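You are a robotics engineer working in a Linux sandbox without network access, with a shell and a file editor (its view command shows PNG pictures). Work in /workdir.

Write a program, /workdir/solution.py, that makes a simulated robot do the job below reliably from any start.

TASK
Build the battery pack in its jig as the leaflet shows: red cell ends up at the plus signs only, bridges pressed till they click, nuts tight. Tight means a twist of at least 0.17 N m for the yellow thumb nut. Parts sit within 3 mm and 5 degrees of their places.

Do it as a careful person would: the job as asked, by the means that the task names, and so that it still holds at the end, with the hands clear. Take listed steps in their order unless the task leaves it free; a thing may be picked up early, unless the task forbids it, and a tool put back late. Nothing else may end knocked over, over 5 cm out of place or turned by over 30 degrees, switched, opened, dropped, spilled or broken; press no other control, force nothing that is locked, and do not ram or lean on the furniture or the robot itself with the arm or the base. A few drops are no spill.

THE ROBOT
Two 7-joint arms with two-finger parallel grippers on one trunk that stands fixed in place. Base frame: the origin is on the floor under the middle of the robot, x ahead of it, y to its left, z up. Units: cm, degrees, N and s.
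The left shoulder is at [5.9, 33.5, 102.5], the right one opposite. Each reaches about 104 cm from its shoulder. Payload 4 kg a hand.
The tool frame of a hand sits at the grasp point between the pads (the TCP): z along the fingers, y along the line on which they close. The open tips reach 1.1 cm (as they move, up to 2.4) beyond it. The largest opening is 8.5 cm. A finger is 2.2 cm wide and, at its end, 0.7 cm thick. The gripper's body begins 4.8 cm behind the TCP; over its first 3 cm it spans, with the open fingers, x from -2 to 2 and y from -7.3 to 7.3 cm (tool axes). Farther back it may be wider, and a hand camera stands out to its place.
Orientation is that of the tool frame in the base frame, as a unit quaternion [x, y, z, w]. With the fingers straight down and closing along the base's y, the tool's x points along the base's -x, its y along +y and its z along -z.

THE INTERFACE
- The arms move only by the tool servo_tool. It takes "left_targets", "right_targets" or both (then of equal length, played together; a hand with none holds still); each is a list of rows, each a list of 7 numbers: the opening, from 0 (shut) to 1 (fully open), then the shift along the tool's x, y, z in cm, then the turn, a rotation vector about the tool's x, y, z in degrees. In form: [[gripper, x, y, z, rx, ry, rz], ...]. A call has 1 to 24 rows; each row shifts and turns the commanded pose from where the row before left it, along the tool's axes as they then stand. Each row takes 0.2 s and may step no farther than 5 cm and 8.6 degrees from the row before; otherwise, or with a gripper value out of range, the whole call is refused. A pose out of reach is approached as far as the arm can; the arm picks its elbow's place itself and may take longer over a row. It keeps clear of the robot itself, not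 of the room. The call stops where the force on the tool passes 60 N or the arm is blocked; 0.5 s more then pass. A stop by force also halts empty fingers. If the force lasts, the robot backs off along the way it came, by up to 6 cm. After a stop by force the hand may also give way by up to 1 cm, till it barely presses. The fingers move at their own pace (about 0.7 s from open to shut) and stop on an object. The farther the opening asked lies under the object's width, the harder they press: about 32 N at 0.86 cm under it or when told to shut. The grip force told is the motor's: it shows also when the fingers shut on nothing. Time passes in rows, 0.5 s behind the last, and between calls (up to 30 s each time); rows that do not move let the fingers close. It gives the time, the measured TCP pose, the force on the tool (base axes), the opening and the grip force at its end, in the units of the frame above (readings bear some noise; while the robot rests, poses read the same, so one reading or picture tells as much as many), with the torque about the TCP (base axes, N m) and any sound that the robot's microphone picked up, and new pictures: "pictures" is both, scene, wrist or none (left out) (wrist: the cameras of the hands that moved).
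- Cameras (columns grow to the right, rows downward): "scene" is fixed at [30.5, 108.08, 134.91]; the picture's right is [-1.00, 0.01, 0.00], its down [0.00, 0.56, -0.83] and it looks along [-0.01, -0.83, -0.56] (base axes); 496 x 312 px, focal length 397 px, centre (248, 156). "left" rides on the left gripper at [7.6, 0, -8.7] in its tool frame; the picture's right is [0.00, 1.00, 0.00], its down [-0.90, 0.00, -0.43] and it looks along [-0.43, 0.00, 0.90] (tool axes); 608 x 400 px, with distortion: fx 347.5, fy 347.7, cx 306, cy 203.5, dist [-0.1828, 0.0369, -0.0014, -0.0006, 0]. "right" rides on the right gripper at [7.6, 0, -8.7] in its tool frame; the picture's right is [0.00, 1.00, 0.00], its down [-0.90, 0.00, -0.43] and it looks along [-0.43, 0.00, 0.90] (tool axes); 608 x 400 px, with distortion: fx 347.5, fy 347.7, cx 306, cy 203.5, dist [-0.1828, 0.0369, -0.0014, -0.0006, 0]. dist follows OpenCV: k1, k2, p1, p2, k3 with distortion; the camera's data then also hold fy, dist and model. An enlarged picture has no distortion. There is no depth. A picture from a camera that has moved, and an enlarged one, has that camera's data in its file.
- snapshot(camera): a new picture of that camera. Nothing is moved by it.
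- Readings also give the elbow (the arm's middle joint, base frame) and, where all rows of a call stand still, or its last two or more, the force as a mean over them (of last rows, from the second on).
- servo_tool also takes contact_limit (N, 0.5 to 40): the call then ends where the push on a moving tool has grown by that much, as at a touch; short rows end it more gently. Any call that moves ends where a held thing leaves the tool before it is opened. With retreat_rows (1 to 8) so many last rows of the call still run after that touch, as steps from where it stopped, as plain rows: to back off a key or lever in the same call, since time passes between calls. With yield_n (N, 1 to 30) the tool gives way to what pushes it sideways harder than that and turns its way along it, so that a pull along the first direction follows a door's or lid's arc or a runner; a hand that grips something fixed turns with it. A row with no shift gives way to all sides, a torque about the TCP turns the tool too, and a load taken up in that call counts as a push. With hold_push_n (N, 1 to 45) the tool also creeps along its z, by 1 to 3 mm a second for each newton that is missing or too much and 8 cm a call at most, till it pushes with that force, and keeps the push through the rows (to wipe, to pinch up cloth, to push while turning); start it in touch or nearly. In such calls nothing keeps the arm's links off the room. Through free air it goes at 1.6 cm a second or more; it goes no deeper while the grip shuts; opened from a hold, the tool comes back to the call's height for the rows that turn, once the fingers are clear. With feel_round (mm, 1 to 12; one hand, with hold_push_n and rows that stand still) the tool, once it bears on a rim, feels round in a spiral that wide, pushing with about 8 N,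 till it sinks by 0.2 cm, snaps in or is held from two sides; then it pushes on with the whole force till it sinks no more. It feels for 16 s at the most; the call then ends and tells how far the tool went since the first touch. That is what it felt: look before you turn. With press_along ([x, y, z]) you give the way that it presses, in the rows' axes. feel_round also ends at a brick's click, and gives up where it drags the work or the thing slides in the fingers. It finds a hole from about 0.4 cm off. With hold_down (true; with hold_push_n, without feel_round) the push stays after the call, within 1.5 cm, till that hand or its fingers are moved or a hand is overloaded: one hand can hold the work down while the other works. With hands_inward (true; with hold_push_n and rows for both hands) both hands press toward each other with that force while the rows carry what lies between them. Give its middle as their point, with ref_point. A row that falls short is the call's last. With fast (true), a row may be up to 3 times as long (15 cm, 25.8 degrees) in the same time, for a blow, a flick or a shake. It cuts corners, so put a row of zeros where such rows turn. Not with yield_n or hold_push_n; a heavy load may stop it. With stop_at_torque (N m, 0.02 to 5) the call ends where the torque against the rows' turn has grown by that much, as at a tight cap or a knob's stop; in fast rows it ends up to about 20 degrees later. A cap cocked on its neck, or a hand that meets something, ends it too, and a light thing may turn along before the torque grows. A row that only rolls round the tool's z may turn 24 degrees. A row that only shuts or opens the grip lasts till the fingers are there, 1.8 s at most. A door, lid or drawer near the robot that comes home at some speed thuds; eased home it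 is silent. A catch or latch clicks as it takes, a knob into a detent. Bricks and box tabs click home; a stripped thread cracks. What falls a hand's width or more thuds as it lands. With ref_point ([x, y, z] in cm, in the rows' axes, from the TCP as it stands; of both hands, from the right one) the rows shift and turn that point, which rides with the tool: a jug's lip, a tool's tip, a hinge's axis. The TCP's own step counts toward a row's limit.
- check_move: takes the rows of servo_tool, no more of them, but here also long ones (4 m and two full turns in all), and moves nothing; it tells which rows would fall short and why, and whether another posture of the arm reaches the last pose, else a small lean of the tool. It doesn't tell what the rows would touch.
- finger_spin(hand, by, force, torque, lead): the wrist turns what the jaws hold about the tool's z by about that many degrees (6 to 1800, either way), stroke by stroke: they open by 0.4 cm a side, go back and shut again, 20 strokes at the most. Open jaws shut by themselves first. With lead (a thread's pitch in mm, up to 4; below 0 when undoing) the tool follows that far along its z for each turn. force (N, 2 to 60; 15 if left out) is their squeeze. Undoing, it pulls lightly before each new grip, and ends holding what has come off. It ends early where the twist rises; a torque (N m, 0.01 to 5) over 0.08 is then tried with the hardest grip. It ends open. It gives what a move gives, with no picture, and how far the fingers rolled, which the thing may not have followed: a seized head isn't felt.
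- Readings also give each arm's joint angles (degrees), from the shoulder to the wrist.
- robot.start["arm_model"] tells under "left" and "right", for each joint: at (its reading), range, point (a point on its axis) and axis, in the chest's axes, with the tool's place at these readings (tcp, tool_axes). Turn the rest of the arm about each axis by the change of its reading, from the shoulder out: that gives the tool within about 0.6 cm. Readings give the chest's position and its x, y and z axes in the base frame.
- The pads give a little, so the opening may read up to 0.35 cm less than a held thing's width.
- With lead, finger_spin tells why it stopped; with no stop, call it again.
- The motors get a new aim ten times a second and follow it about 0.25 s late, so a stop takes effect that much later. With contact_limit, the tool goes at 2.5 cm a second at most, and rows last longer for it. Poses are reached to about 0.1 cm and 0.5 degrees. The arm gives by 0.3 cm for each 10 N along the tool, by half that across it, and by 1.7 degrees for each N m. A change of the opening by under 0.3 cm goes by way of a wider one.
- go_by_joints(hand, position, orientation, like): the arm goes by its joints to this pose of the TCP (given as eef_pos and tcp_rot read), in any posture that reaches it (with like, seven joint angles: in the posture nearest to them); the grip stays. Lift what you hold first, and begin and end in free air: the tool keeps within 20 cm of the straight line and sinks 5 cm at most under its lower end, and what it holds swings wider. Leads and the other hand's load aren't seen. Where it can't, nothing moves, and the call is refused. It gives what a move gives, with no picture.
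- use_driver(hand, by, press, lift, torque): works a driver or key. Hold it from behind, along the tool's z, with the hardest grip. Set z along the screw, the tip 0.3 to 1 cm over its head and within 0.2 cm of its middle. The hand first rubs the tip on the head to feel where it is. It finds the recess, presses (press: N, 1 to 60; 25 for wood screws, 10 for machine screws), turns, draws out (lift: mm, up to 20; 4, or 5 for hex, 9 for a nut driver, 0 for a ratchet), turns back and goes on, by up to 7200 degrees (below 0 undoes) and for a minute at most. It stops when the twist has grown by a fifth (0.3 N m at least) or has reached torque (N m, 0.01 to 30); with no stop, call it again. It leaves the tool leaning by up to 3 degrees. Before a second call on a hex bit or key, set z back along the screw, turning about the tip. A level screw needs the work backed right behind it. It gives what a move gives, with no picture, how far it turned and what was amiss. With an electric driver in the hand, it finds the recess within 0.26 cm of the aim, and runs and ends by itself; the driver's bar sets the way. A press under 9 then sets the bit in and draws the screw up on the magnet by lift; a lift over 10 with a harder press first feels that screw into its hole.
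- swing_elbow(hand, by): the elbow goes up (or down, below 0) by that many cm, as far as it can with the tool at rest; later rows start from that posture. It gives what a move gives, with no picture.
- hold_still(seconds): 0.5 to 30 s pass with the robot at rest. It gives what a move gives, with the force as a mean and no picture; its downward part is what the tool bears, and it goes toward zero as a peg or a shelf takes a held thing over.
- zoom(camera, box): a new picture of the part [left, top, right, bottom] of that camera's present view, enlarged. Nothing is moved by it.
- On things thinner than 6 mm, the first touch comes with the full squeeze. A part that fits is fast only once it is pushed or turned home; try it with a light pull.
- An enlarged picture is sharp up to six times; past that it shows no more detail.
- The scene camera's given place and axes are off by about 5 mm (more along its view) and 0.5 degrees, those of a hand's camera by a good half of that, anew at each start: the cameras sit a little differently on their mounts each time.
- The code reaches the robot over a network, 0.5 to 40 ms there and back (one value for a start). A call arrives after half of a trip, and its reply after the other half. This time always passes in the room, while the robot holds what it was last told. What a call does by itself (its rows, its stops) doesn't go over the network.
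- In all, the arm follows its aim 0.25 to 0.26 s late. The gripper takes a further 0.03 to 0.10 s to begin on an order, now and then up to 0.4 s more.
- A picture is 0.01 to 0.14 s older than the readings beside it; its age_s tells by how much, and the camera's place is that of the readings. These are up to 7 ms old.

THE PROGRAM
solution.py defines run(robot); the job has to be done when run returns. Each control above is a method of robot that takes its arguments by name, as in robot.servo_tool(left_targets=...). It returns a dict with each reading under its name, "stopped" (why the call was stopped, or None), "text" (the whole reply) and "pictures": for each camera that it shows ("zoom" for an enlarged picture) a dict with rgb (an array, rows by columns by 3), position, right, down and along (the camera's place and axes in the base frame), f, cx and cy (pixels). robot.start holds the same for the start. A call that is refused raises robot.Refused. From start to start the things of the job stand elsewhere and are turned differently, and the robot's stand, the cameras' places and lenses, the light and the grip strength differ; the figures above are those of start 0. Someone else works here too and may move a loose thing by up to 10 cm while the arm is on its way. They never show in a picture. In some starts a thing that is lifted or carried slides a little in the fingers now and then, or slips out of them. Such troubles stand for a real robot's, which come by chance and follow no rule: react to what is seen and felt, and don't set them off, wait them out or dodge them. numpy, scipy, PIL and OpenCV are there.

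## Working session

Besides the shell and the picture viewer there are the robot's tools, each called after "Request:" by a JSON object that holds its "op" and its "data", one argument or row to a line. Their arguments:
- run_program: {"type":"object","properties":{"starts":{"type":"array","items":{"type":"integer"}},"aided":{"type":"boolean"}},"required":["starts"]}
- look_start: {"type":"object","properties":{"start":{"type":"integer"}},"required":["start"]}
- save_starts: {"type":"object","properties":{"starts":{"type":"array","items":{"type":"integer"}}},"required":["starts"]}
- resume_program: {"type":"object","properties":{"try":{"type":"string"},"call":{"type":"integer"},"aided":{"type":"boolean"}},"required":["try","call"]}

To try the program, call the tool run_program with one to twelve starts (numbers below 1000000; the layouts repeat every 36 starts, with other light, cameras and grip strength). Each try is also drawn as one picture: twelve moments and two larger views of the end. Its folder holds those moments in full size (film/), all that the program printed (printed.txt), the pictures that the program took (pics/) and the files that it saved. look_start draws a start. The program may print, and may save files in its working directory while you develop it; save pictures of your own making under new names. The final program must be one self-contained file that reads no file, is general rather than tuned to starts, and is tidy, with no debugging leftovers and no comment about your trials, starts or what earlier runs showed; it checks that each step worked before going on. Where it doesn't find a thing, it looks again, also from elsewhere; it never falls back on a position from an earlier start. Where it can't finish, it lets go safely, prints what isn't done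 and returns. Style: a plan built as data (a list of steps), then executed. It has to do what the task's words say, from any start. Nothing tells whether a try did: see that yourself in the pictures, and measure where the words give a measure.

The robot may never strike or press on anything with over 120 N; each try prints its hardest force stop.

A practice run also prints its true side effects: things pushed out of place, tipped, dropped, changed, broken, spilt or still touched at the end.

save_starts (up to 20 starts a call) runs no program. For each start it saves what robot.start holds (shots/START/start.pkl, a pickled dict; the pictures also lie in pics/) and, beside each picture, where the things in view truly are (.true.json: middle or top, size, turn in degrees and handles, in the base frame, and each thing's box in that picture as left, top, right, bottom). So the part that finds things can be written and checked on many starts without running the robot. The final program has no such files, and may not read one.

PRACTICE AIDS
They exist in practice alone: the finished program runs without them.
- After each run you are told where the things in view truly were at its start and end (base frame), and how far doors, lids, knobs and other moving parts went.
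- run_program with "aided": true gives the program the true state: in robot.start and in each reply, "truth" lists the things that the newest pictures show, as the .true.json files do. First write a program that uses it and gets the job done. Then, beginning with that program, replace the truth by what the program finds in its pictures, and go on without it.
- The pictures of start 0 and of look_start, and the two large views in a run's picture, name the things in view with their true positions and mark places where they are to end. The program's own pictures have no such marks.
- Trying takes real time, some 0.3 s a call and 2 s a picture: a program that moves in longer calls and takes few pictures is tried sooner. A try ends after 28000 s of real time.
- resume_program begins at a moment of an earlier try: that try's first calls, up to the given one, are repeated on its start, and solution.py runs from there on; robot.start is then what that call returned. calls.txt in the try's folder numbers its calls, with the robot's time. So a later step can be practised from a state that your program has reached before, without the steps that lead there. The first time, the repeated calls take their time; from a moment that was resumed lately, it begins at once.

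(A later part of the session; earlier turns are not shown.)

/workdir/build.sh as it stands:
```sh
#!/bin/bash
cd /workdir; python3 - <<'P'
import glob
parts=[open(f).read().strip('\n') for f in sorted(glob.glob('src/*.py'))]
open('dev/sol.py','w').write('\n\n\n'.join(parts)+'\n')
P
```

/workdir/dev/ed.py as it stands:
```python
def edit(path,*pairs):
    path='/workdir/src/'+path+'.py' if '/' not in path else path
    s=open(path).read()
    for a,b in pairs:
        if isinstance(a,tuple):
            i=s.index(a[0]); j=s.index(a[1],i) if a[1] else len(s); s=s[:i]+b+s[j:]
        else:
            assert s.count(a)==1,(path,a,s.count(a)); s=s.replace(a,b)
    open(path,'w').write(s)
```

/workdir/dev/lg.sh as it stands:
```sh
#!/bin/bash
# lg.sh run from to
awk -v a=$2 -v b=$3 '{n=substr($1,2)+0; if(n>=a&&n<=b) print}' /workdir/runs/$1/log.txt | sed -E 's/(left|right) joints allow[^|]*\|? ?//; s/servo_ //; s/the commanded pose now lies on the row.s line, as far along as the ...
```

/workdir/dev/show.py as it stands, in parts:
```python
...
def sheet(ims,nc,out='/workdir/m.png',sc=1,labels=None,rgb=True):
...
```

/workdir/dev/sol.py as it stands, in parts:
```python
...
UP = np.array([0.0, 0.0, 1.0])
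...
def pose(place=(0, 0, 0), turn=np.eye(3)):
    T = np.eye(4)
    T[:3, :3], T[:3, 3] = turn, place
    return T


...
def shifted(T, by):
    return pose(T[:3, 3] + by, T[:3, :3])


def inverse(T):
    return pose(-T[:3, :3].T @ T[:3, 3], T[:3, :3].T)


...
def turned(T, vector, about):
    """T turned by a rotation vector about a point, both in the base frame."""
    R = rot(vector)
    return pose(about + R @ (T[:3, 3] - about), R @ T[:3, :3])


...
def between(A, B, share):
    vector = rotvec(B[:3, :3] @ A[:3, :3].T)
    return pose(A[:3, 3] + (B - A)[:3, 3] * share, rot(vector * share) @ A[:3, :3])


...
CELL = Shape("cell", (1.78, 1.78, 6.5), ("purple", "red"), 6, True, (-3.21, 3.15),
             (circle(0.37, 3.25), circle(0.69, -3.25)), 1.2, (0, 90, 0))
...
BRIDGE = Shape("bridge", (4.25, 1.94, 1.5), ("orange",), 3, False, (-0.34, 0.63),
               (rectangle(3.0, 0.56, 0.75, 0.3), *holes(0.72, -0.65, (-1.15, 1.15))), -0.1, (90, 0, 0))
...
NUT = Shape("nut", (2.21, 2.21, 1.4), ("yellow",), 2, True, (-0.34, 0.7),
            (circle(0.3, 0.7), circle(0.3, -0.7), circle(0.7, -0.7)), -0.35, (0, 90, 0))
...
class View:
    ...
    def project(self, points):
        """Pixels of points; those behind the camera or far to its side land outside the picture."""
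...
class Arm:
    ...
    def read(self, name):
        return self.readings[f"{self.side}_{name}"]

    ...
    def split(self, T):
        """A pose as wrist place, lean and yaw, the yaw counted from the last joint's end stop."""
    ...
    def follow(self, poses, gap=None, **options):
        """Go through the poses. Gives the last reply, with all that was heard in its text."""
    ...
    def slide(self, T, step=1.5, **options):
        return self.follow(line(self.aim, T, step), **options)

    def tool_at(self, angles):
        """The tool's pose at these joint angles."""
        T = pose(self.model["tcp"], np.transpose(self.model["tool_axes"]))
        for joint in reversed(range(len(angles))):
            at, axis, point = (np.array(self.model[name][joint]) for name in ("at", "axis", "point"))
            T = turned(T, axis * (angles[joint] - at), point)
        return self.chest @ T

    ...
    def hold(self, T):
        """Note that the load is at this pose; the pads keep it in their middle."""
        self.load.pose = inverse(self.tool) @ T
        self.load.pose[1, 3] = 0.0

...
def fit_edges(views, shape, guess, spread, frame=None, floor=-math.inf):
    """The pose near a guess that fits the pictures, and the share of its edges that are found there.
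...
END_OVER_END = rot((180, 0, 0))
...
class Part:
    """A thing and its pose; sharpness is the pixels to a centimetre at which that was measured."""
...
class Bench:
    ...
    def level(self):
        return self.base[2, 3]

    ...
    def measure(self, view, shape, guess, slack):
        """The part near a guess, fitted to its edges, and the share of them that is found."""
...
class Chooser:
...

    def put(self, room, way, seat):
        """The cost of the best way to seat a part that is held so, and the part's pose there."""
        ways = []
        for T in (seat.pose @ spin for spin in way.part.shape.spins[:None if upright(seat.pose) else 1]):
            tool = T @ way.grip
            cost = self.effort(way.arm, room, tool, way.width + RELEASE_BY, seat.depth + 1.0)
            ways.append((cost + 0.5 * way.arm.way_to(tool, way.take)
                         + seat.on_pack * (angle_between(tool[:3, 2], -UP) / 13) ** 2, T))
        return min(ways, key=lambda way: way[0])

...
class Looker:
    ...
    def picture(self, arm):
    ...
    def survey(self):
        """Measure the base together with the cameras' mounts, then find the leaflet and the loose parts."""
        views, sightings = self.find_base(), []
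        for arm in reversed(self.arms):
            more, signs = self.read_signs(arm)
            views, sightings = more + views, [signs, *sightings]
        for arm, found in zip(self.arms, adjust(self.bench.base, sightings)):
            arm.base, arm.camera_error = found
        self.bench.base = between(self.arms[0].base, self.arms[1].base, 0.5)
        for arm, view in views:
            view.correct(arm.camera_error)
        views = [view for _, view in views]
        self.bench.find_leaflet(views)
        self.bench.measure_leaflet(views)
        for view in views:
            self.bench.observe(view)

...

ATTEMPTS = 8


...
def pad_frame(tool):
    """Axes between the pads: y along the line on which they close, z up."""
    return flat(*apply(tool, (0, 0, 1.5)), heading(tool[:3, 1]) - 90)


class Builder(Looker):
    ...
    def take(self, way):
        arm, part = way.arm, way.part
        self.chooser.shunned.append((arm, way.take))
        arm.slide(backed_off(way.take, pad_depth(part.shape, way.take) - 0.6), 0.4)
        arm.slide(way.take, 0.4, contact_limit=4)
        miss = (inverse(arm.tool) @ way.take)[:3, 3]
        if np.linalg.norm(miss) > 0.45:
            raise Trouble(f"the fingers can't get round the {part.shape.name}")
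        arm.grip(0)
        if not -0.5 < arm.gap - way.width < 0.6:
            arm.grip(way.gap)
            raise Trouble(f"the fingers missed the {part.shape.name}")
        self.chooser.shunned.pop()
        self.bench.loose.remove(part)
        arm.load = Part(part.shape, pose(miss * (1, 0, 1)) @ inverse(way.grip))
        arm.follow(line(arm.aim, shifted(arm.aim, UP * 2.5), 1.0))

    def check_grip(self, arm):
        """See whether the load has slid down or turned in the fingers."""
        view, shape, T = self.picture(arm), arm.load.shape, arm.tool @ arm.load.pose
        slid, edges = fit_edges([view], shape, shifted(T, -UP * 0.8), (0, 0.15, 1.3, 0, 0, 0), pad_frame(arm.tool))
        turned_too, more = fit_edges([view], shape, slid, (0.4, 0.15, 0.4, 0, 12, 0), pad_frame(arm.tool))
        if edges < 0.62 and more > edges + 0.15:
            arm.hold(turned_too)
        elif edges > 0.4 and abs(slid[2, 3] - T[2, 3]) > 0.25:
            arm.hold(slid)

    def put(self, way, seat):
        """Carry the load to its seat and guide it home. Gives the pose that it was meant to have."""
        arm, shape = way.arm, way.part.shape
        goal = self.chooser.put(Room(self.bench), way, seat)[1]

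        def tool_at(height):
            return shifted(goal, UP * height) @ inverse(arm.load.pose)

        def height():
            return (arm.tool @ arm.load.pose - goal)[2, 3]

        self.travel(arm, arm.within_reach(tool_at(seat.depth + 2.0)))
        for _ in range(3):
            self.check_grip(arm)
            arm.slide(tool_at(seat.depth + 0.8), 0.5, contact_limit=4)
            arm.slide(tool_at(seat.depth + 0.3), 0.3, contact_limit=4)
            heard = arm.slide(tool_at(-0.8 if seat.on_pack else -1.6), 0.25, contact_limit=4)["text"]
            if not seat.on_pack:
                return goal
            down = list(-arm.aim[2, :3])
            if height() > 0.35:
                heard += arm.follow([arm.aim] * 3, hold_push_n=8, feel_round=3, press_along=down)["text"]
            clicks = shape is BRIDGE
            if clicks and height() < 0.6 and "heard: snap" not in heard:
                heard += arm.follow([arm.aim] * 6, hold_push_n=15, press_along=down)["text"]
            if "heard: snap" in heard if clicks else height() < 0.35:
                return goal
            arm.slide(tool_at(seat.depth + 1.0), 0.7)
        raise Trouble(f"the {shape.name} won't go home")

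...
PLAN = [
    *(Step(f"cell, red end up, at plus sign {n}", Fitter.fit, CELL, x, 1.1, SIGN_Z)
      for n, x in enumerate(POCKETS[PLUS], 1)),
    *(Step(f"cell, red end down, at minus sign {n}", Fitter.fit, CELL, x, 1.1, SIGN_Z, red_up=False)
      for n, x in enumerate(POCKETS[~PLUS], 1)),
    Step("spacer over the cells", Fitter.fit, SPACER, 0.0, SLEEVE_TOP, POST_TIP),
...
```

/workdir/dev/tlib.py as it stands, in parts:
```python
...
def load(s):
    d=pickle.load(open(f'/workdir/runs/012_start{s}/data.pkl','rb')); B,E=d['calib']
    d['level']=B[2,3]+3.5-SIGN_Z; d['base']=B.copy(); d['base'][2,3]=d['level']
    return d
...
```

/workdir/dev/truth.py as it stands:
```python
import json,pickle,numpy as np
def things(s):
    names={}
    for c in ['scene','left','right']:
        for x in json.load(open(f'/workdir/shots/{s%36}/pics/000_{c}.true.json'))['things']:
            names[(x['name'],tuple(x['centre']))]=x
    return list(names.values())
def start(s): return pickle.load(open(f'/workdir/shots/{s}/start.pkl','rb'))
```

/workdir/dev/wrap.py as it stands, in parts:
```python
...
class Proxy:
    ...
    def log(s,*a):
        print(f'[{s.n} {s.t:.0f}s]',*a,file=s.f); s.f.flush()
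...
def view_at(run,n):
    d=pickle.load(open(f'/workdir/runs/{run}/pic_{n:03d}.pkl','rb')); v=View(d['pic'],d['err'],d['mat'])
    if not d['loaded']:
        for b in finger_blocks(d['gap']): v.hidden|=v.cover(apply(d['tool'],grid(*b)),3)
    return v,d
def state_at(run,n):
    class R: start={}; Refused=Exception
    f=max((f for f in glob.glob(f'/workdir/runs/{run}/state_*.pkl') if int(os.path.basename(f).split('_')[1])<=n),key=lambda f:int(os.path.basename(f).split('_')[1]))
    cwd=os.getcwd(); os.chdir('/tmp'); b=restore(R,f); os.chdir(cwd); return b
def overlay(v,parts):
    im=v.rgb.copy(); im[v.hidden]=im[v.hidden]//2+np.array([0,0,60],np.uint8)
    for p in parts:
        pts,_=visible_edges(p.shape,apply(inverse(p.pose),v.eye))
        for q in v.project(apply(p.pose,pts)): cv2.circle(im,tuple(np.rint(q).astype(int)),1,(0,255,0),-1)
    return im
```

```bash
cd /workdir; cat > /tmp/s2.py <<'E'
import re,glob,sys
import numpy as np
P=lambda x: np.array(eval(re.search(r'(\[[-\d.]+, [-\d.]+, [-\d.]+\]) F',x).group(1)))
n=0
for f in sorted(glob.glob('runs/0[1-4][0-9]_start*/log.txt')):
    if f[5:8]<'017': continue
    L=open(f).read().split('\n')
    for i,l in enumerate(L):
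        if 'LOAD slid ' in l and 'put>travel' in L[i-2]:
            n+=1
            fit=np.array(re.search(r'fit \[(.*?)\]',l).group(1).split(),float)
            if abs(fit[2])>0.24:
                j=max((k for k in range(i) if 'take>grip' in L[k]),default=None)
                out=[x for x in L[i+2:i+8] if 'TOUCH' in x or 'changed by as much' in x]
                print(f[5:17],l.split('LOAD slid')[1][:90],'| full',L[i+1].split('fit')[1][:40],'| dz',j and out and round(P(out[0])[2]-P(L[j])[2],2))
print(n)
E
python /tmp/s2.py; cat src/42_base.py | tail -40
```

```text
017_start0/l  bridge pitch 0 fit [ 0.    0.03 -0.26] turn -0.0 e 0.62 true [-0.16 -0.02 -0.08] 5 | full  [-0.11  0.04  0.09] turn -2.3 e 0.71 tr | dz 7.83
017_start1/l  cell pitch 0 fit [ 0.    0.03 -1.51] turn -0.0 e 0.61 true [ 0.05  0.   -0.05] 0 | full  [-0.2   0.04 -1.53] turn 1.9 e 0.65 tru | dz []
017_start20/  cell pitch 0 fit [-0.   -0.   -0.25] turn 0.0 e 0.78 true [-0.12 -0.03 -0.2 ] 0 | full  [-0.17  0.01 -0.07] turn 0.2 e 0.94 tru | dz 1.09
017_start3/l  bridge pitch 14 fit [ 0.   -0.03  0.32] turn -0.0 e 0.81 true [ 0.09 -0.01 -0.07] 1 | full  [ 0.01 -0.03  0.32] turn 4.5 e 0.82 tru | dz 7.84
018_start41/  cell pitch 0 fit [-0.    0.09 -1.73] turn 0.0 e 0.68 true [-0.06  0.    0.07] 0 | full  [-0.28  0.11 -1.66] turn 3.6 e 0.72 tru | dz []
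018_start41/  bridge pitch 61 fit [-0.   -0.06  0.47] turn 0.0 e 0.49 true [-0.26  0.06 -0.  ] 4 | full  [-0.27 -0.03  0.23] turn 10.6 e 0.49 tr | dz 0.19
018_start42/  bridge pitch 7 fit [ 0.    0.06 -0.25] turn 0.0 e 0.92 true [ 0.15 -0.03 -0.14] 0 | full  [-0.13  0.08 -0.05] turn 2.2 e 0.90 tru | dz 7.61
018_start44/  cell pitch 7 fit [-0.    0.05 -0.29] turn -0.0 e 0.76 true [-0.03  0.04 -0.17] 1 | full  [-0.15  0.05 -0.08] turn 0.3 e 0.91 tru | dz 1.11
018_start45/  bridge pitch 0 fit [ 0.   -0.13  0.26] turn 0.0 e 0.82 true [-0.03 -0.06 -0.19] 4 | full  [-0.01 -0.14  0.21] turn -3.9 e 0.90 tr | dz 7.84
018_start49/  cell pitch 0 fit [ 0.    0.02 -1.71] turn 0.0 e 0.61 true [-0.03 -0.01 -0.04] 1 | full  [-0.17  0.   -1.68] turn 2.0 e 0.66 tru | dz []
018_start50/  cell pitch 0 fit [ 0.   -0.11  0.28] turn -0.0 e 0.90 true [-0.38 -0.05 -0.04] 179 | full  [-0.09 -0.1   0.37] turn 0.4 e 0.86 tru | dz 3.18
018_start50/  hood pitch 0 fit [ 0.    0.04 -0.26] turn 0.0 e 0.95 true [ 0.32  0.02 -0.11] 0 | full  [ 0.04  0.05 -0.24] turn -0.7 e 0.95 tr | dz 8.0
018_start52/  cell pitch 0 fit [-0.   -0.12 -1.85] turn 0.0 e 0.77 true [0.07 0.04 0.11] 1 | full  [-0.09 -0.14 -1.69] turn -0.5 e 0.77 tr | dz []
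018_start52/  cell pitch 0 fit [ 0.   -0.17 -0.68] turn 0.0 e 0.54 true [-0.28  0.08  0.12] 1 | full  [ 0.04 -0.18 -0.06] turn 3.3 e 0.72 tru | dz 1.5
018_start52/  bridge pitch 14 fit [ 0.   -0.2   0.28] turn -0.0 e 0.90 true [-0.14 -0.04 -0.03] 1 | full  [ 0.01 -0.21  0.28] turn -1.1 e 0.90 tr | dz 0.0
018_start52/  bridge pitch 0 fit [ 0.   -0.23  0.25] turn 0.0 e 0.74 true [-0.18  0.04  0.02] 1 | full  [-0.16 -0.25  0.46] turn 0.7 e 0.86 tru | dz 7.62
018_start52/  hood pitch 0 fit [ 0.   -0.17 -0.36] turn -0.0 e 0.91 true [-0.19 -0.03  0.07] 1 | full  [-0.12 -0.18 -0.35] turn 0.5 e 0.91 tru | dz 9.34
018_start61/  bridge pitch 38 fit [ 0.    0.04 -0.67] turn 0.0 e 0.80 true [ 0.06  0.03 -0.19] 0 | full  [ 0.03  0.04 -0.64] turn -5.2 e 1.00 tr | dz 0.21
021_start2/l  bridge pitch 0 fit [ 0.    0.01 -0.28] turn 0.0 e 0.78 true [-0.09 -0.03 -0.21] 1 | full  [-0.13  0.   -0.15] turn -0.8 e 0.96 tr | dz -7.69
021_start7/l  bridge pitch 0 fit [0.   0.06 0.29] turn 0.0 e 0.50 true [ 0.29  0.01 -0.13] 179 | full  [-0.09  0.07  0.31] turn -3.6 e 0.66 tr | dz 0.11
021_start7/l  bridge pitch 0 fit [ 0.   -0.08 -0.25] turn 0.0 e 0.65 true [ 0.27 -0.04 -0.15] 179 | full  [ 0.01 -0.09 -0.26] turn 1.7 e 0.67 tru | dz 8.0
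023_start104  cell pitch 52 fit [ 0.   0.1 -1.8] turn 0.0 e 0.57 true [ 0.03  0.05 -0.22] 5 | full  [ 0.48  0.04 -1.84] turn -9.4 e 0.31 tr | dz []
023_start105  cell pitch 0 fit [ 0.    0.02 -0.26] turn -0.0 e 0.85 true [-0.01  0.01 -0.33] 0 | full  [-0.13  0.02 -0.12] turn 0.2 e 0.87 tru | dz 1.33
023_start105  cell pitch 0 fit [-0.    0.05 -1.77] turn -0.0 e 0.86 true [ 0.07 -0.09 -1.76] 179 | full  [-0.12  0.05 -1.76] turn 2.0 e 0.83 tru | dz 2.47
023_start109  cell pitch 57 fit [-0.    0.05  0.3 ] turn 0.0 e 0.75 true [ 0.01 -0.01  0.17] 180 | full  [-0.03  0.05  0.29] turn 0.5 e 0.75 tru | dz 3.58
023_start109  spacer pitch 0 fit [ 0.   -0.02 -0.27] turn 0.0 e 0.88 true [-0.01  0.05 -0.29] 0 | full  [-0.03 -0.02 -0.25] turn -0.3 e 0.93 tr | dz 7.28
023_start109  bridge pitch 22 fit [ 0.   -0.07  0.25] turn 0.0 e 0.90 true [-0.01 -0.02 -0.04] 90 | full  [ 0.03 -0.07  0.28] turn 0.1 e 0.86 tru | dz 0.22
023_start109  bridge pitch 45 fit [ 0.    0.02 -0.61] turn -0.0 e 0.52 true [ 0.2  -0.03  0.07] 1 | full  [ 0.03  0.04 -0.28] turn 7.8 e 0.97 tru | dz 0.26
023_start109  hood pitch 0 fit [-0.    0.01 -0.37] turn 0.0 e 0.94 true [-0.08 -0.06 -0.41] 0 | full  [ 0.01  0.02 -0.37] turn 0.4 e 0.93 tru | dz 8.4
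023_start112  cell pitch 45 fit [-0.   -0.02  0.34] turn -0.0 e 0.82 true [0.02 0.03 0.19] 180 | full  [ 0.39 -0.01  0.37] turn -7.2 e 0.60 tr | dz 4.05
023_start112  bridge pitch 14 fit [-0.    0.05  0.28] turn 0.0 e 0.46 true [0.02 0.05 0.08] 90 | full  [0.04 0.12 0.36] turn -6.5 e 0.58 true  | dz 0.01
023_start112  bridge pitch 38 fit [ 0.   -0.01 -0.33] turn 0.0 e 0.73 true [0.1  0.01 0.04] 0 | full  [ 0.1  -0.09  0.12] turn -2.9 e 0.93 tr | dz 0.24
023_start118  hood pitch 0 fit [0.   0.01 0.31] turn -0.0 e 0.75 true [-0.12 -0.02  0.32] 2 | full  [-0.01  0.    0.37] turn -1.9 e 0.88 tr | dz 10.57
023_start121  cell pitch 45 fit [0.   0.03 0.32] turn 0.0 e 0.77 true [-0.05 -0.01  0.13] 1 | full  [-0.03  0.01  0.11] turn -0.6 e 0.88 tr | dz 4.19
023_start121  cell pitch 7 fit [-0.   -0.01 -0.29] turn 0.0 e 0.92 true [-0.08  0.06 -0.28] 90 | full  [-0.07  0.01 -0.22] turn 1.0 e 1.00 tru | dz 0.02
023_start122  cell pitch 45 fit [-0.   -0.02  0.3 ] turn 0.0 e 0.79 true [ 0.01 -0.02  0.08] 0 | full  [-0.03 -0.02  0.17] turn -0.1 e 0.81 tr | dz 4.14
023_start127  cell pitch 61 fit [0.   0.05 0.35] turn 0.0 e 0.81 true [-0.06 -0.07  0.32] 179 | full  [-0.03  0.05  0.32] turn 0.2 e 0.82 tru | dz 3.37
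025_start105  hood pitch 45 fit [ 0.   -0.04 -0.57] turn 0.0 e 1.00 true [ 0.02  0.02 -0.03] 90 | full  [ 0.18 -0.04 -0.54] turn -0.8 e 1.00 tr | dz 14.96
025_start105  hood pitch 0 fit [ 0.   -0.05  0.33] turn 0.0 e 0.76 true [0.01 0.01 0.29] 178 | full  [ 0.07 -0.04  0.43] turn -2.4 e 0.87 tr | dz -0.3
026_start105  hood pitch 45 fit [ 0.   -0.03 -1.03] turn 0.0 e 1.00 true [-0.13  0.02 -0.44] 90 | full  [-0.13 -0.03 -1.04] turn 0.8 e 1.00 tru | dz 15.51
027_start113  cell pitch 61 fit [-0.   -0.07  0.34] turn 0.0 e 0.65 true [-0.26  0.03  0.02] 4 | full  [-0.35 -0.05  0.16] turn 4.5 e 0.94 tru | dz 3.63
027_start113  bridge pitch 57 fit [-0.   -0.06  0.34] turn 0.0 e 0.32 true [-0.09  0.05 -0.22] 4 | full  [-0.19 -0.08  0.29] turn 7.8 e 0.41 tru | dz 0.2
027_start115  cell pitch 45 fit [-0.    0.08  0.36] turn -0.0 e 0.80 true [-0.12 -0.06  0.25] 180 | full  [-0.06  0.1   0.26] turn 0.6 e 0.80 tru | dz 3.85
027_start115  bridge pitch 45 fit [-0.    0.08  0.28] turn 0.0 e 0.66 true [-0.04  0.01  0.09] 90 | full  [-0.    0.09  0.64] turn 6.0 e 0.66 tru | dz 0.13
027_start119  nut pitch 45 fit [-0.    0.1  -0.52] turn 0.0 e 0.79 true [ 0.16 -0.1   0.29] 9 | full  [-0.01  0.1  -0.42] turn 3.1 e 0.81 tru | dz 0.07
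027_start120  cell pitch 45 fit [-0.   -0.02  0.37] turn 0.0 e 0.82 true [0.01 0.01 0.27] 0 | full  [-0.01 -0.02  0.22] turn -0.7 e 0.84 tr | dz 3.86
027_start123  cell pitch 61 fit [-0.    0.04  0.26] turn 0.0 e 0.84 true [-0.    0.03  0.2 ] 180 | full  [0.05 0.04 0.36] turn 0.2 e 0.85 true [ | dz 3.57
027_start124  cell pitch 0 fit [ 0.   -0.06 -1.86] turn 0.0 e 0.77 true [ 0.05 -0.02 -0.08] 0 | full  [-0.23 -0.06 -1.68] turn 1.7 e 0.73 tru | dz []
027_start124  cell pitch 45 fit [ 0.   -0.02  0.84] turn -0.0 e 0.62 true [-0.12 -0.07  0.13] 179 | full  [ 0.39 -0.04  0.96] turn -6.9 e 0.56 tr | dz 3.85
027_start124  bridge pitch 30 fit [-0.    0.05  0.53] turn -0.0 e 0.59 true [ 0.14  0.   -0.06] 0 | full  [0.09 0.05 0.28] turn 2.9 e 0.87 true [ | dz 0.32
030_start123  cell pitch 61 fit [0.   0.03 0.28] turn 0.0 e 0.63 true [-0.19  0.07  0.23] 177 | full  [-0.14  0.03  0.36] turn 3.7 e 0.79 tru | dz None
033_start116  bridge pitch 22 fit [0.   0.05 0.31] turn 0.0 e 0.63 true [ 0.19  0.08 -0.14] 1 | full  [ 0.22  0.1  -0.2 ] turn -5.4 e 0.81 tr | dz 0.0
034_start144  cell pitch 7 fit [-0.    0.   -0.69] turn -0.0 e 0.96 true None None | full  [-0.01 -0.   -0.64] turn -1.1 e 0.93 tr | dz 1.81
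034_start144  bridge pitch 0 fit [-0.    0.02 -0.26] turn 0.0 e 0.78 true None None | full  [-0.09  0.02  0.04] turn -3.2 e 0.87 tr | dz 0.23
034_start148  bridge pitch 38 fit [-0.   -0.   -0.45] turn 0.0 e 0.97 true None None | full  [ 0.04 -0.01 -0.28] turn -0.4 e 0.95 tr | dz 0.18
034_start149  bridge pitch 57 fit [-0.    0.05 -0.35] turn 0.0 e 0.44 true None None | full  [-0.61  0.06 -0.24] turn -0.8 e 0.92 tr | dz 0.2
034_start152  cell pitch 14 fit [-0.    0.03  0.25] turn 0.0 e 0.77 true None None | full  [0.   0.05 0.09] turn 1.4 e 0.86 true N | dz 0.71
034_start152  bridge pitch 57 fit [ 0.   -0.03  0.29] turn 0.0 e 0.78 true None None | full  [-0.15 -0.01  0.04] turn -2.5 e 0.87 tr | dz 0.06
034_start157  spacer pitch 0 fit [-0.    0.05 -0.29] turn 0.0 e 0.76 true None None | full  [-0.08  0.06 -0.23] turn -0.3 e 0.87 tr | dz 10.99
034_start172  bridge pitch 0 fit [ 0.    0.01 -0.35] turn 0.0 e 0.34 true None None | full  [-0.15  0.02 -0.27] turn 4.8 e 0.39 tru | dz -0.02
034_start172  nut pitch 0 fit [0.   0.07 0.42] turn 0.0 e 0.88 true None None | full  [-0.01  0.08  0.44] turn -0.7 e 0.88 tr | dz 10.82
034_start179  cell pitch 0 fit [ 0.    0.07 -1.71] turn 0.0 e 0.77 true None None | full  [-0.28  0.05 -1.6 ] turn 3.5 e 0.77 tru | dz []
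034_start179  cell pitch 0 fit [ 0.   -0.06 -0.26] turn 0.0 e 0.93 true None None | full  [-0.09 -0.06 -0.15] turn -0.1 e 0.99 tr | dz 1.3
040_start145  cell pitch 0 fit [ 0.   -0.01 -0.3 ] turn -0.0 e 0.83 true None None | full  [-0.15 -0.02 -0.14] turn 0.3 e 0.93 tru | dz 1.33
040_start145  bridge pitch 38 fit [ 0.    0.07 -1.14] turn 0.0 e 0.76 true None None | full  [-0.19  0.06 -0.87] turn 3.1 e 0.95 tru | dz 0.21
040_start150  bridge pitch 7 fit [-0.   -0.01 -0.28] turn 0.0 e 0.84 true None None | full  [-0.1  -0.   -0.09] turn 2.2 e 0.91 tru | dz 7.78
040_start150  bridge pitch 38 fit [-0.   -0.   -0.39] turn -0.0 e 0.92 true None None | full  [ 0.07 -0.   -0.06] turn 1.6 e 0.76 tru | dz 0.0
040_start158  spacer pitch 0 fit [ 0.   -0.03 -0.39] turn 0.0 e 0.89 true None None | full  [ 0.03 -0.03 -0.42] turn -0.0 e 0.90 tr | dz 7.36
040_start160  cell pitch 0 fit [-0.   -0.02 -0.27] turn 0.0 e 0.96 true None None | full  [-0.05 -0.02 -0.2 ] turn -0.3 e 0.96 tr | dz 1.38
040_start160  bridge pitch 7 fit [-0.    0.04 -0.28] turn -0.0 e 0.86 true None None | full  [-0.06  0.04 -0.12] turn 4.1 e 0.86 tru | dz 8.04
040_start160  bridge pitch 65 fit [ 0.   -0.06  0.37] turn 0.0 e 0.51 true None None | full  [-0.05 -0.03  0.46] turn 7.0 e 0.48 tru | dz -0.09
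040_start163  bridge pitch 22 fit [-0.   -0.07 -0.27] turn 0.0 e 0.88 true None None | full  [ 0.1  -0.07 -0.26] turn -8.6 e 0.97 tr | dz 0.0
040_start167  cell pitch 0 fit [ 0.    0.05 -1.69] turn 0.0 e 0.71 true None None | full  [-0.22  0.06 -1.49] turn 1.4 e 0.70 tru | dz []
040_start167  nut pitch 52 fit [-0.    0.03  0.59] turn 0.0 e 0.97 true None None | full  [-0.01  0.04  0.6 ] turn 0.5 e 0.94 tru | dz -0.24
040_start185  bridge pitch 57 fit [0.   0.07 0.76] turn -0.0 e 0.42 true None None | full  [-0.32  0.07  0.4 ] turn 12.7 e 0.51 tr | dz 0.19
040_start185  hood pitch 52 fit [-0.    0.08 -0.64] turn 0.0 e 0.17 true None None | full  [-0.1   0.08 -0.63] turn 1.5 e 0.20 tru | dz 14.96
040_start193  bridge pitch 30 fit [0.   0.04 0.55] turn 0.0 e 0.32 true None None | full  [0.27 0.04 0.6 ] turn -3.6 e 0.33 true  | dz 0.0
040_start205  bridge pitch 45 fit [-0.    0.02 -0.5 ] turn 0.0 e 0.86 true None None | full  [ 0.09  0.03 -0.19] turn 1.1 e 0.91 tru | dz -0.02
1076


def sign_middles(view, base):
    """The numbers of the signs that show whole, and the pixels of their middles."""
    inks = sign_inks(view)
    patch = np.stack(np.meshgrid(np.linspace(-0.65, 0.65, 53), np.linspace(-0.45, 0.45, 37), [0.0]), -1)[:, :, 0]
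    numbers, pixels = [], []
    for number, (middle, plus) in enumerate(zip(SIGNS, SIGN_IS_PLUS)):
        for _ in range(3):
            grid = view.project(apply(base, middle + patch))
            ink = view.sample(inks[int(plus)], grid)
            low, peak = np.percentile(ink, (20, 99))
            weight = np.clip((ink - low) / max(peak - low, 0.05) - 0.4, 0, 0.3)
            middle = middle + (weight[..., None] * patch).sum((0, 1)) / max(weight.sum(), 1e-6)
        area = weight.mean() / 0.3 * 1.3 * 0.9
        rim = max(weight[:, 0].mean(), weight[:, -1].mean(), weight[0].mean(), weight[-1].mean())
        if view.shows(grid).all() and peak - low > 0.15 and 0.09 < area < 0.38 and rim < 0.04:
            numbers.append(number)
            pixels.append(view.project(apply(base, middle)))
    return numbers, np.array(pixels)


def adjust(base, sightings):
    """For each hand's sightings of the signs: the base's pose in that arm's terms, and its camera's error."""
    def unpack(x):
        return [(shifted(base, x[:3] + own[:3]) @ flat(0, 0, 0, x[3] + own[3]), own[4:])
                for own in x[4:].reshape(-1, len(ARM_DOUBTS))]

    def misses(x):
        found = [x[4:] / np.tile(ARM_DOUBTS, len(sightings))]
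        for (T, error), hand in zip(unpack(x), sightings):
            for view, numbers, pixels in hand:
                view.correct(error)
                found.append((view.project(apply(T, SIGNS[numbers])) - pixels).ravel() / view.scale(T[:3, 3]) / 0.02)
        return np.concatenate(found)

    x = np.zeros(4 + len(ARM_DOUBTS) * len(sightings))
    for loss in ("soft_l1", "cauchy"):
        x = least_squares(misses, x, loss=loss).x
    return unpack(x)
```

```bash
cd /workdir; grep -n "ARM_DOUBTS" src/*.py; cat > /tmp/v.py <<'E'
import sys; sys.path.insert(0,'/workdir/dev')
from wrap import *; from show import sheet
import glob,re
for r in sorted(glob.glob('runs/040_start*')):
    f=state_at(r[5:],100); print(r[5:],[(a.base-f.bench.base)[:3,3].round(2) for a in f.arms],f.bench.level.round(2))
ims=[]
for run in ('034_start179','040_start167'):
    L=open(f'runs/{run}/log.txt').read().split('\n')
    for l in L:
        if 'LOAD slid cell' in l and re.search(r'-1\.[67]',l):
            n=int(l.split()[0][1:]); v,d=view_at(run,n); f=state_at(run,n)
            i=int(max((int(os.path.basename(p).split('_')[1]),p) for p in glob.glob(f'runs/{run}/state_*_step*') if int(os.path.basename(p).split('_')[1])<=n)[1].split('step')[1][:-4])
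            seat=PLAN[i].seat(f.bench.base); T=shifted(seat.pose,UP*(seat.depth+2.0))
            for g,s in ((-0.8,1.3),(0,0.3)):
                W,e=fit_edges([v],CELL,shifted(T,UP*g),(0,0.15,s,0,0,0),pad_frame(d['tool'])); print(run,n,i,(W-T)[:3,3],e)
                ims.append(overlay(v,[Part(CELL,W)])[60:400,150:450])
sheet(ims,4,sc=1.3)
E
python /tmp/v.py
```

```text
src/42_base.py:7:ARM_DOUBTS = np.array([0.1, 0.1, 0.05, 0.06] + [0.25] * 6)
src/42_base.py:59:                for own in x[4:].reshape(-1, len(ARM_DOUBTS))]
src/42_base.py:62:        found = [x[4:] / np.tile(ARM_DOUBTS, len(sightings))]
src/42_base.py:69:    x = np.zeros(4 + len(ARM_DOUBTS) * len(sightings))
040_start145 [array([-0.01,  0.03,  0.01]), array([ 0.01, -0.03, -0.01])] 74.23
040_start150 [array([-0.05, -0.  ,  0.02]), array([ 0.05,  0.  , -0.02])] 74.23
040_start153 [array([-0.01,  0.  , -0.04]), array([ 0.01, -0.  ,  0.04])] 74.27
040_start158 [array([ 0.03, -0.01, -0.06]), array([-0.03,  0.01,  0.06])] 74.21
040_start160 [array([-0.01,  0.01, -0.05]), array([ 0.01, -0.01,  0.05])] 74.21
040_start163 [array([-0.02, -0.01, -0.07]), array([0.02, 0.01, 0.07])] 74.21
040_start167 [array([ 0.02, -0.01, -0.02]), array([-0.02,  0.01,  0.02])] 74.24
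040_start173 [array([ 0.04,  0.02, -0.06]), array([-0.04, -0.02,  0.06])] 74.2
040_start185 [array([-0.01,  0.02,  0.03]), array([ 0.01, -0.02, -0.03])] 74.23
040_start188 [array([-0.03,  0.02, -0.08]), array([ 0.03, -0.02,  0.08])] 74.25
040_start193 [array([-0.  ,  0.02, -0.04]), array([ 0.  , -0.02,  0.04])] 74.2
040_start205 [array([-0.02,  0.02,  0.01]), array([ 0.02, -0.02, -0.01])] 74.22
034_start179 57 0 [ 0.03 -0.04 -1.67] 0.7313434481620789
034_start179 57 0 [ 0.09 -0.09  0.09] 0.8472880721092224
040_start167 58 0 [ 0.09 -0.09 -0.04] 0.8359676599502563
040_start167 58 0 [ 0.09 -0.09 -0.04] 0.8592029809951782
```

View /workdir/m.png

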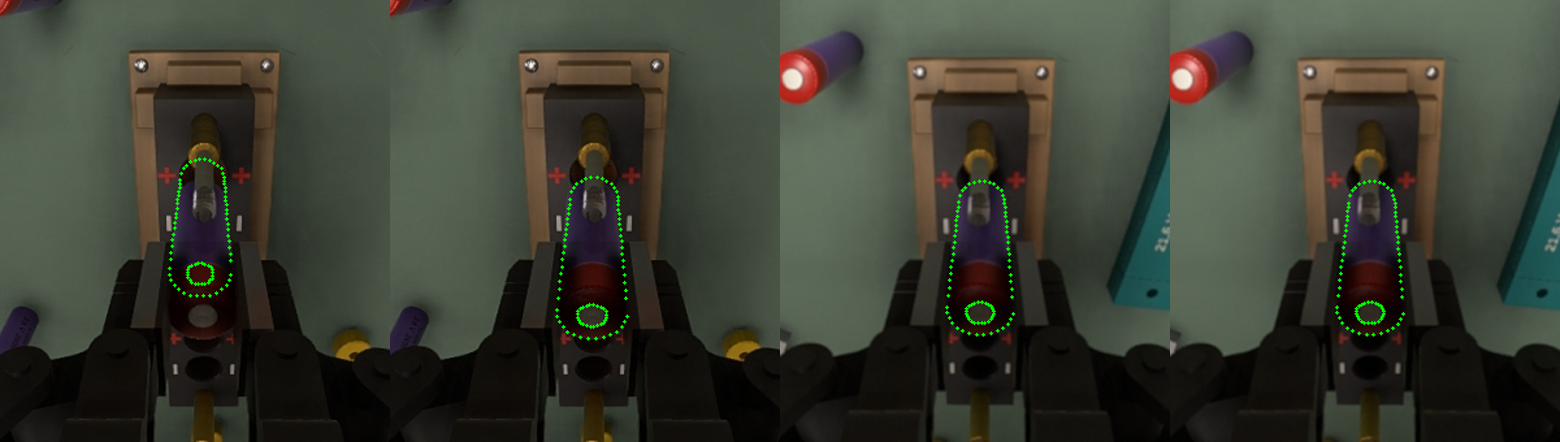

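```bash
cd /workdir; dev/lg.sh 023_start127 588 612 | cut -c1-220; cp -r src /tmp/src_v2; cat > /tmp/e.py <<'E'
import sys; sys.path.insert(0,'/workdir/dev')
from ed import edit
edit('80_building',
('ATTEMPTS = 8\n','ATTEMPTS, HOME_WITHIN = 10, 0.28\n'),
('''        miss = (inverse(arm.tool) @ way.take)[:3, 3]
        if np.linalg.norm(miss) > 0.45:
''','''        if np.linalg.norm((arm.tool - way.take)[:3, 3]) > 0.45:
'''),
('''        arm.load = Part(part.shape, pose(miss * (1, 0, 1)) @ inverse(way.grip))
''','''        miss = (inverse(arm.tool) @ way.take)[:3, 3]
        arm.load = Part(part.shape, pose(miss * (1, 0, 1)) @ inverse(way.grip))
'''),
(('    def check_grip(','    def put('),'''    def check_grip(self, arm):
        """See whether the load has slid down or turned in the fingers."""
        views, shape, T, pads = [self.picture(arm)], arm.load.shape, arm.tool @ arm.load.pose, pad_frame(arm.tool)
        stayed = fit_edges(views, shape, T, (0, 0.15, 0.4, 0, 0, 0), pads)
        sunk = fit_edges(views, shape, shifted(T, -UP * 0.8), (0, 0.15, 1.3, 0, 0, 0), pads)
        slid, edges = max(stayed, sunk, key=lambda fit: fit[1])
        turned_too, more = fit_edges(views, shape, slid, (0.4, 0.15, 0.4, 0, 12, 0), pads)
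        if edges < 0.62 and more > edges + 0.15:
            arm.hold(turned_too)
        elif edges > 0.4 and abs(slid[2, 3] - T[2, 3]) > (0.5 if shape is NUT else 0.25):
            arm.hold(slid)

    def click_in(self, arm):
        """Press a bridge till it clicks, rocking it toward the end that does not bear yet. True if it clicks."""
        aim = arm.aim
        for rows in (6, 4, 4, 4, 4):
            if "heard: snap" in arm.follow([aim] * rows, hold_push_n=15, press_along=list(-aim[2, :3]))["text"]:
                return True
            bridge = arm.tool @ arm.load.pose
            twist = arm.read("torque") + np.cross((arm.tool - bridge)[:3, 3] / 100, arm.read("ft_force"))
            aim = turned(arm.aim, bridge[:3, 1] * np.clip(8 * twist @ bridge[:3, 1], -1.5, 1.5), bridge[:3, 3])
        return False

'''),
(('            heard = arm.slide(tool_at(-0.8','            arm.slide(tool_at(seat.depth + 1.0)'),'''            heard = arm.slide(tool_at(-1.6), 0.25, contact_limit=4)["text"]
            if not seat.on_pack:
                return goal
            if height() > HOME_WITHIN and "heard: snap" not in heard:
                down = list(-arm.aim[2, :3])
                heard += arm.follow([arm.aim] * 3, hold_push_n=8, feel_round=3, press_along=down)["text"]
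            if shape is BRIDGE:
                home = "heard: snap" in heard or height() < 0.6 and self.click_in(arm)
            else:
                home = height() < HOME_WITHIN
            if home:
                return goal
'''))
edit('70_looking',
('''        self.bench.base = between(self.arms[0].base, self.arms[1].base, 0.5)
''','''        self.bench.base = between(self.arms[0].base, self.arms[1].base, 0.5)
        for arm in self.arms:
            arm.base[2, 3] = self.bench.level
'''))
E
python /tmp/e.py; ./build.sh; grep -n "ATTEMPTS" src/*.py
```

```text
[588 869s] approach>follow_part>look snapshot right pic 127
[589 870s] take r 2 [58.98,-20.89,78.61] F [0.3,0.4,-0.4] g 3.49 0.0 
[590 871s] take r 4 {cl: 4} [59.0,-20.87,77.11] F [-0.3,0.4,0.8] g 3.49 0.0 
[591 872s] take>grip r 1 [59.0,-20.88,77.14] F [0.6,0.1,1.2] g 2.28 32.2 
[592 874s] take r 3 [59.0,-20.9,79.65] F [1.2,0.4,0.0] g 2.28 31.9 
[593 877s] put>travel r 13 [55.98,-8.37,89.97] F [-0.7,-0.5,0.3] g 2.28 31.7 
[595 878s] put>check_grip snapshot right pic 128
[595 878s] LOAD slid nut pitch 0 fit [ 0. 0.02 -0.12] turn -0.0 e 0.76 true [ 0.23 0. -0.07] 180
[595 878s] LOAD full nut pitch 0 fit [-0.04 0.01 -0.02] turn 9.0 e 0.77 true [ 0.23 0. -0.07] 180
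[596 879s] put r 3 {cl: 4} [55.98,-8.45,88.79] F [0.7,0.0,0.6] g 2.28 31.3 
[597 880s] put r 2 {cl: 4} [55.89,-8.44,88.29] F [0.0,0.1,-0.7] g 2.28 31.6 
[598 881s] put r 7 {cl: 4} [55.9,-8.41,88.04] F [-0.6,0.5,-0.2] g 2.28 31.6 stopped in row 4 : TOUCH; 
[599 884s] put r 3 {hold_push_n: 8,feel_round: 3} [55.92,-8.35,86.95] F [-0.7,1.2,0.4] g 2.28 31.5 the right tool went since the first touch: [-0.01,0.05,-1.08] | stopped in row 3 : it sank and bears again,or is held fro
[600 885s] let_go>grip r 1 [55.92,-8.36,86.95] F [-0.1,0.7,-0.3] g 3.36 0.1 
[601 886s] let_go r 3 [55.93,-8.35,88.89] F [-1.0,0.5,0.0] g 3.36 0.1 
[603 887s] snapshot right pic 129
[603 887s] SEATED 0.79 [-0.03 0.17 -0.58]
[603 887s] DONE 12 real 1156 [[12,44,-28,75,21,66,79],[-14,19,48,83,-14,84,16]]
[604 888s] withdraw>recover>grip r 1 [55.92,-8.36,88.9] F [0.6,0.1,0.0] g 4.28 0.0 
[605 889s] withdraw>recover r 3 [55.99,-8.39,94.96] F [-0.3,0.0,0.1] g 4.28 0.0 
[606 894s] withdraw>travel r 23 [35.04,-64.12,108.01] F [-0.8,-0.8,-0.7] g 4.28 0.0 
[607 895s] withdraw>travel l 1 [35.15,64.01,107.96] F [-0.1,-0.4,-0.3] g 5.02 0.1 
[607 895s] DONE withdraw real 1165 [[-35,16,16,82,-4,83,6],[-14,19,48,83,-14,84,15]]
src/80_building.py:4:ATTEMPTS, HOME_WITHIN = 10, 0.28
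src/90_plan.py:37:    for _ in range(ATTEMPTS):
```

```bash
cd /workdir; dev/lg.sh 023_start127 520 590 | grep -E 'PRINT|AFTER|snapshot|LOAD|let_go>|take>|DONE' | cut -c1-200; cat > /tmp/v.py <<'E'
import sys; sys.path.insert(0,'/workdir/dev')
from wrap import *; from show import sheet
import glob,re
run='023_start127'
ims=[];lab=[]
f=state_at(run,560)
for p in sorted(glob.glob(f'runs/{run}/pic_*.pkl')):
    n=int(p[-7:-4])
    if not 535<n<604: continue
    v,d=view_at(run,n)
    ts=[t for t in d['truth'] if 'nut' in t['name'] and t['centre'][2]<80]
    for t in ts:
        c=np.array(t['centre']); px=v.project(c).astype(int)
        if not(40<px[0]<568 and 40<px[1]<360): continue
        res=[]
        for turn in (np.eye(3),END_OVER_END):
            q,e=f.bench.measure(v,NUT,pose(c,turn),0.6); res.append(round(e,2))
        print(n,c,t['tilt'],res)
        ims.append(v.rgb[px[1]-40:px[1]+40,px[0]-40:px[0]+40]); lab.append(f'{n} {res}')
sheet(ims,6,labels=lab,sc=3)
E
python /tmp/v.py
```

```text
[521 783s] recover>hunt>tour>view_at snapshot right pic 110
[524 788s] recover>hunt>examine>views_round>view_at snapshot right pic 111
[527 792s] recover>hunt>examine>views_round>view_at snapshot right pic 112
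[530 796s] recover>hunt>examine>views_round>view_at snapshot right pic 113
[533 800s] recover>hunt>examine>views_round>view_at snapshot right pic 114
[533 800s] AFTER DROP nut [ 71.25 -11.37 89.71] [( nut,[65.2,-19.2,74.9],134.0,0),( nut,[71.2,-12.3,74.9],42.0,0)] lacks 0
[536 803s] approach>follow_part>look snapshot right pic 115
[539 806s] approach>follow_part>look snapshot right pic 116
[542 810s] take>grip r 1 [71.24,-12.18,77.06] F [-0.1,0.5,1.3] g 2.29 31.6 
[546 816s] put>check_grip snapshot right pic 117
[546 816s] LOAD slid nut pitch 0 fit [ 0. 0.05 -0.2 ] turn -0.0 e 0.79 true [ 0. 0.01 -0.14] 1
[546 816s] LOAD full nut pitch 0 fit [-0.12 0.05 -0.05] turn -0.7 e 0.82 true [ 0. 0.01 -0.14] 1
[550 820s] let_go>grip r 1 [67.11,2.77,87.45] F [-0.4,-0.4,0.3] g 3.4 0.0 
[553 823s] snapshot right pic 118
[553 823s] DONE 11 real 1056 [[29,71,-15,12,14,97,88],[-14,19,48,83,-14,84,16]]
[556 827s] approach>follow_part>look snapshot right pic 119
[559 830s] approach>follow_part>look snapshot right pic 120
[562 834s] take>grip r 1 [65.17,-19.13,76.97] F [-0.1,1.1,0.1] g 2.33 32.1 
[564 838s] PRINT Trouble: the nut slipped out of the fingers.
[570 846s] recover>hunt>tour>view_at snapshot right pic 121
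[573 851s] recover>hunt>examine>views_round>view_at snapshot right pic 122
[576 855s] recover>hunt>examine>views_round>view_at snapshot right pic 123
[579 858s] recover>hunt>examine>views_round>view_at snapshot right pic 124
[582 862s] recover>hunt>examine>views_round>view_at snapshot right pic 125
[582 862s] AFTER DROP nut [ 65.14 -19.06 86.64] [( nut,[59.0,-21.1,74.9],85.0,180),( nut,[67.1,2.7,85.3],56.0,0)] lacks 0
[585 866s] approach>follow_part>look snapshot right pic 126
[588 869s] approach>follow_part>look snapshot right pic 127
536 [ 65.2 -19.2  74.9] 0 [0.98, 0.55]
536 [ 71.2 -12.3  74.9] 0 [0.96, 0.62]
539 [ 65.2 -19.2  74.9] 0 [0.0, 0.0]
539 [ 71.2 -12.3  74.9] 0 [0.96, 0.56]
546 [ 65.2 -19.2  74.9] 0 [0.36, 0.26]
553 [ 65.2 -19.2  74.9] 0 [0.0, 0.0]
556 [ 65.2 -19.2  74.9] 0 [0.96, 0.62]
559 [ 65.2 -19.2  74.9] 0 [1.0, 0.51]
570 [ 59.  -21.1  74.9] 180 [0.97, 0.97]
573 [ 59.  -21.1  74.9] 180 [0.81, 1.0]
576 [ 59.  -21.1  74.9] 180 [0.8, 0.99]
579 [ 59.  -21.1  74.9] 180 [0.86, 0.96]
582 [ 59.  -21.1  74.9] 180 [0.9, 0.93]
585 [ 59.  -21.1  74.9] 180 [0.78, 0.88]
588 [ 59.  -21.1  74.9] 180 [0.71, 0.98]
```

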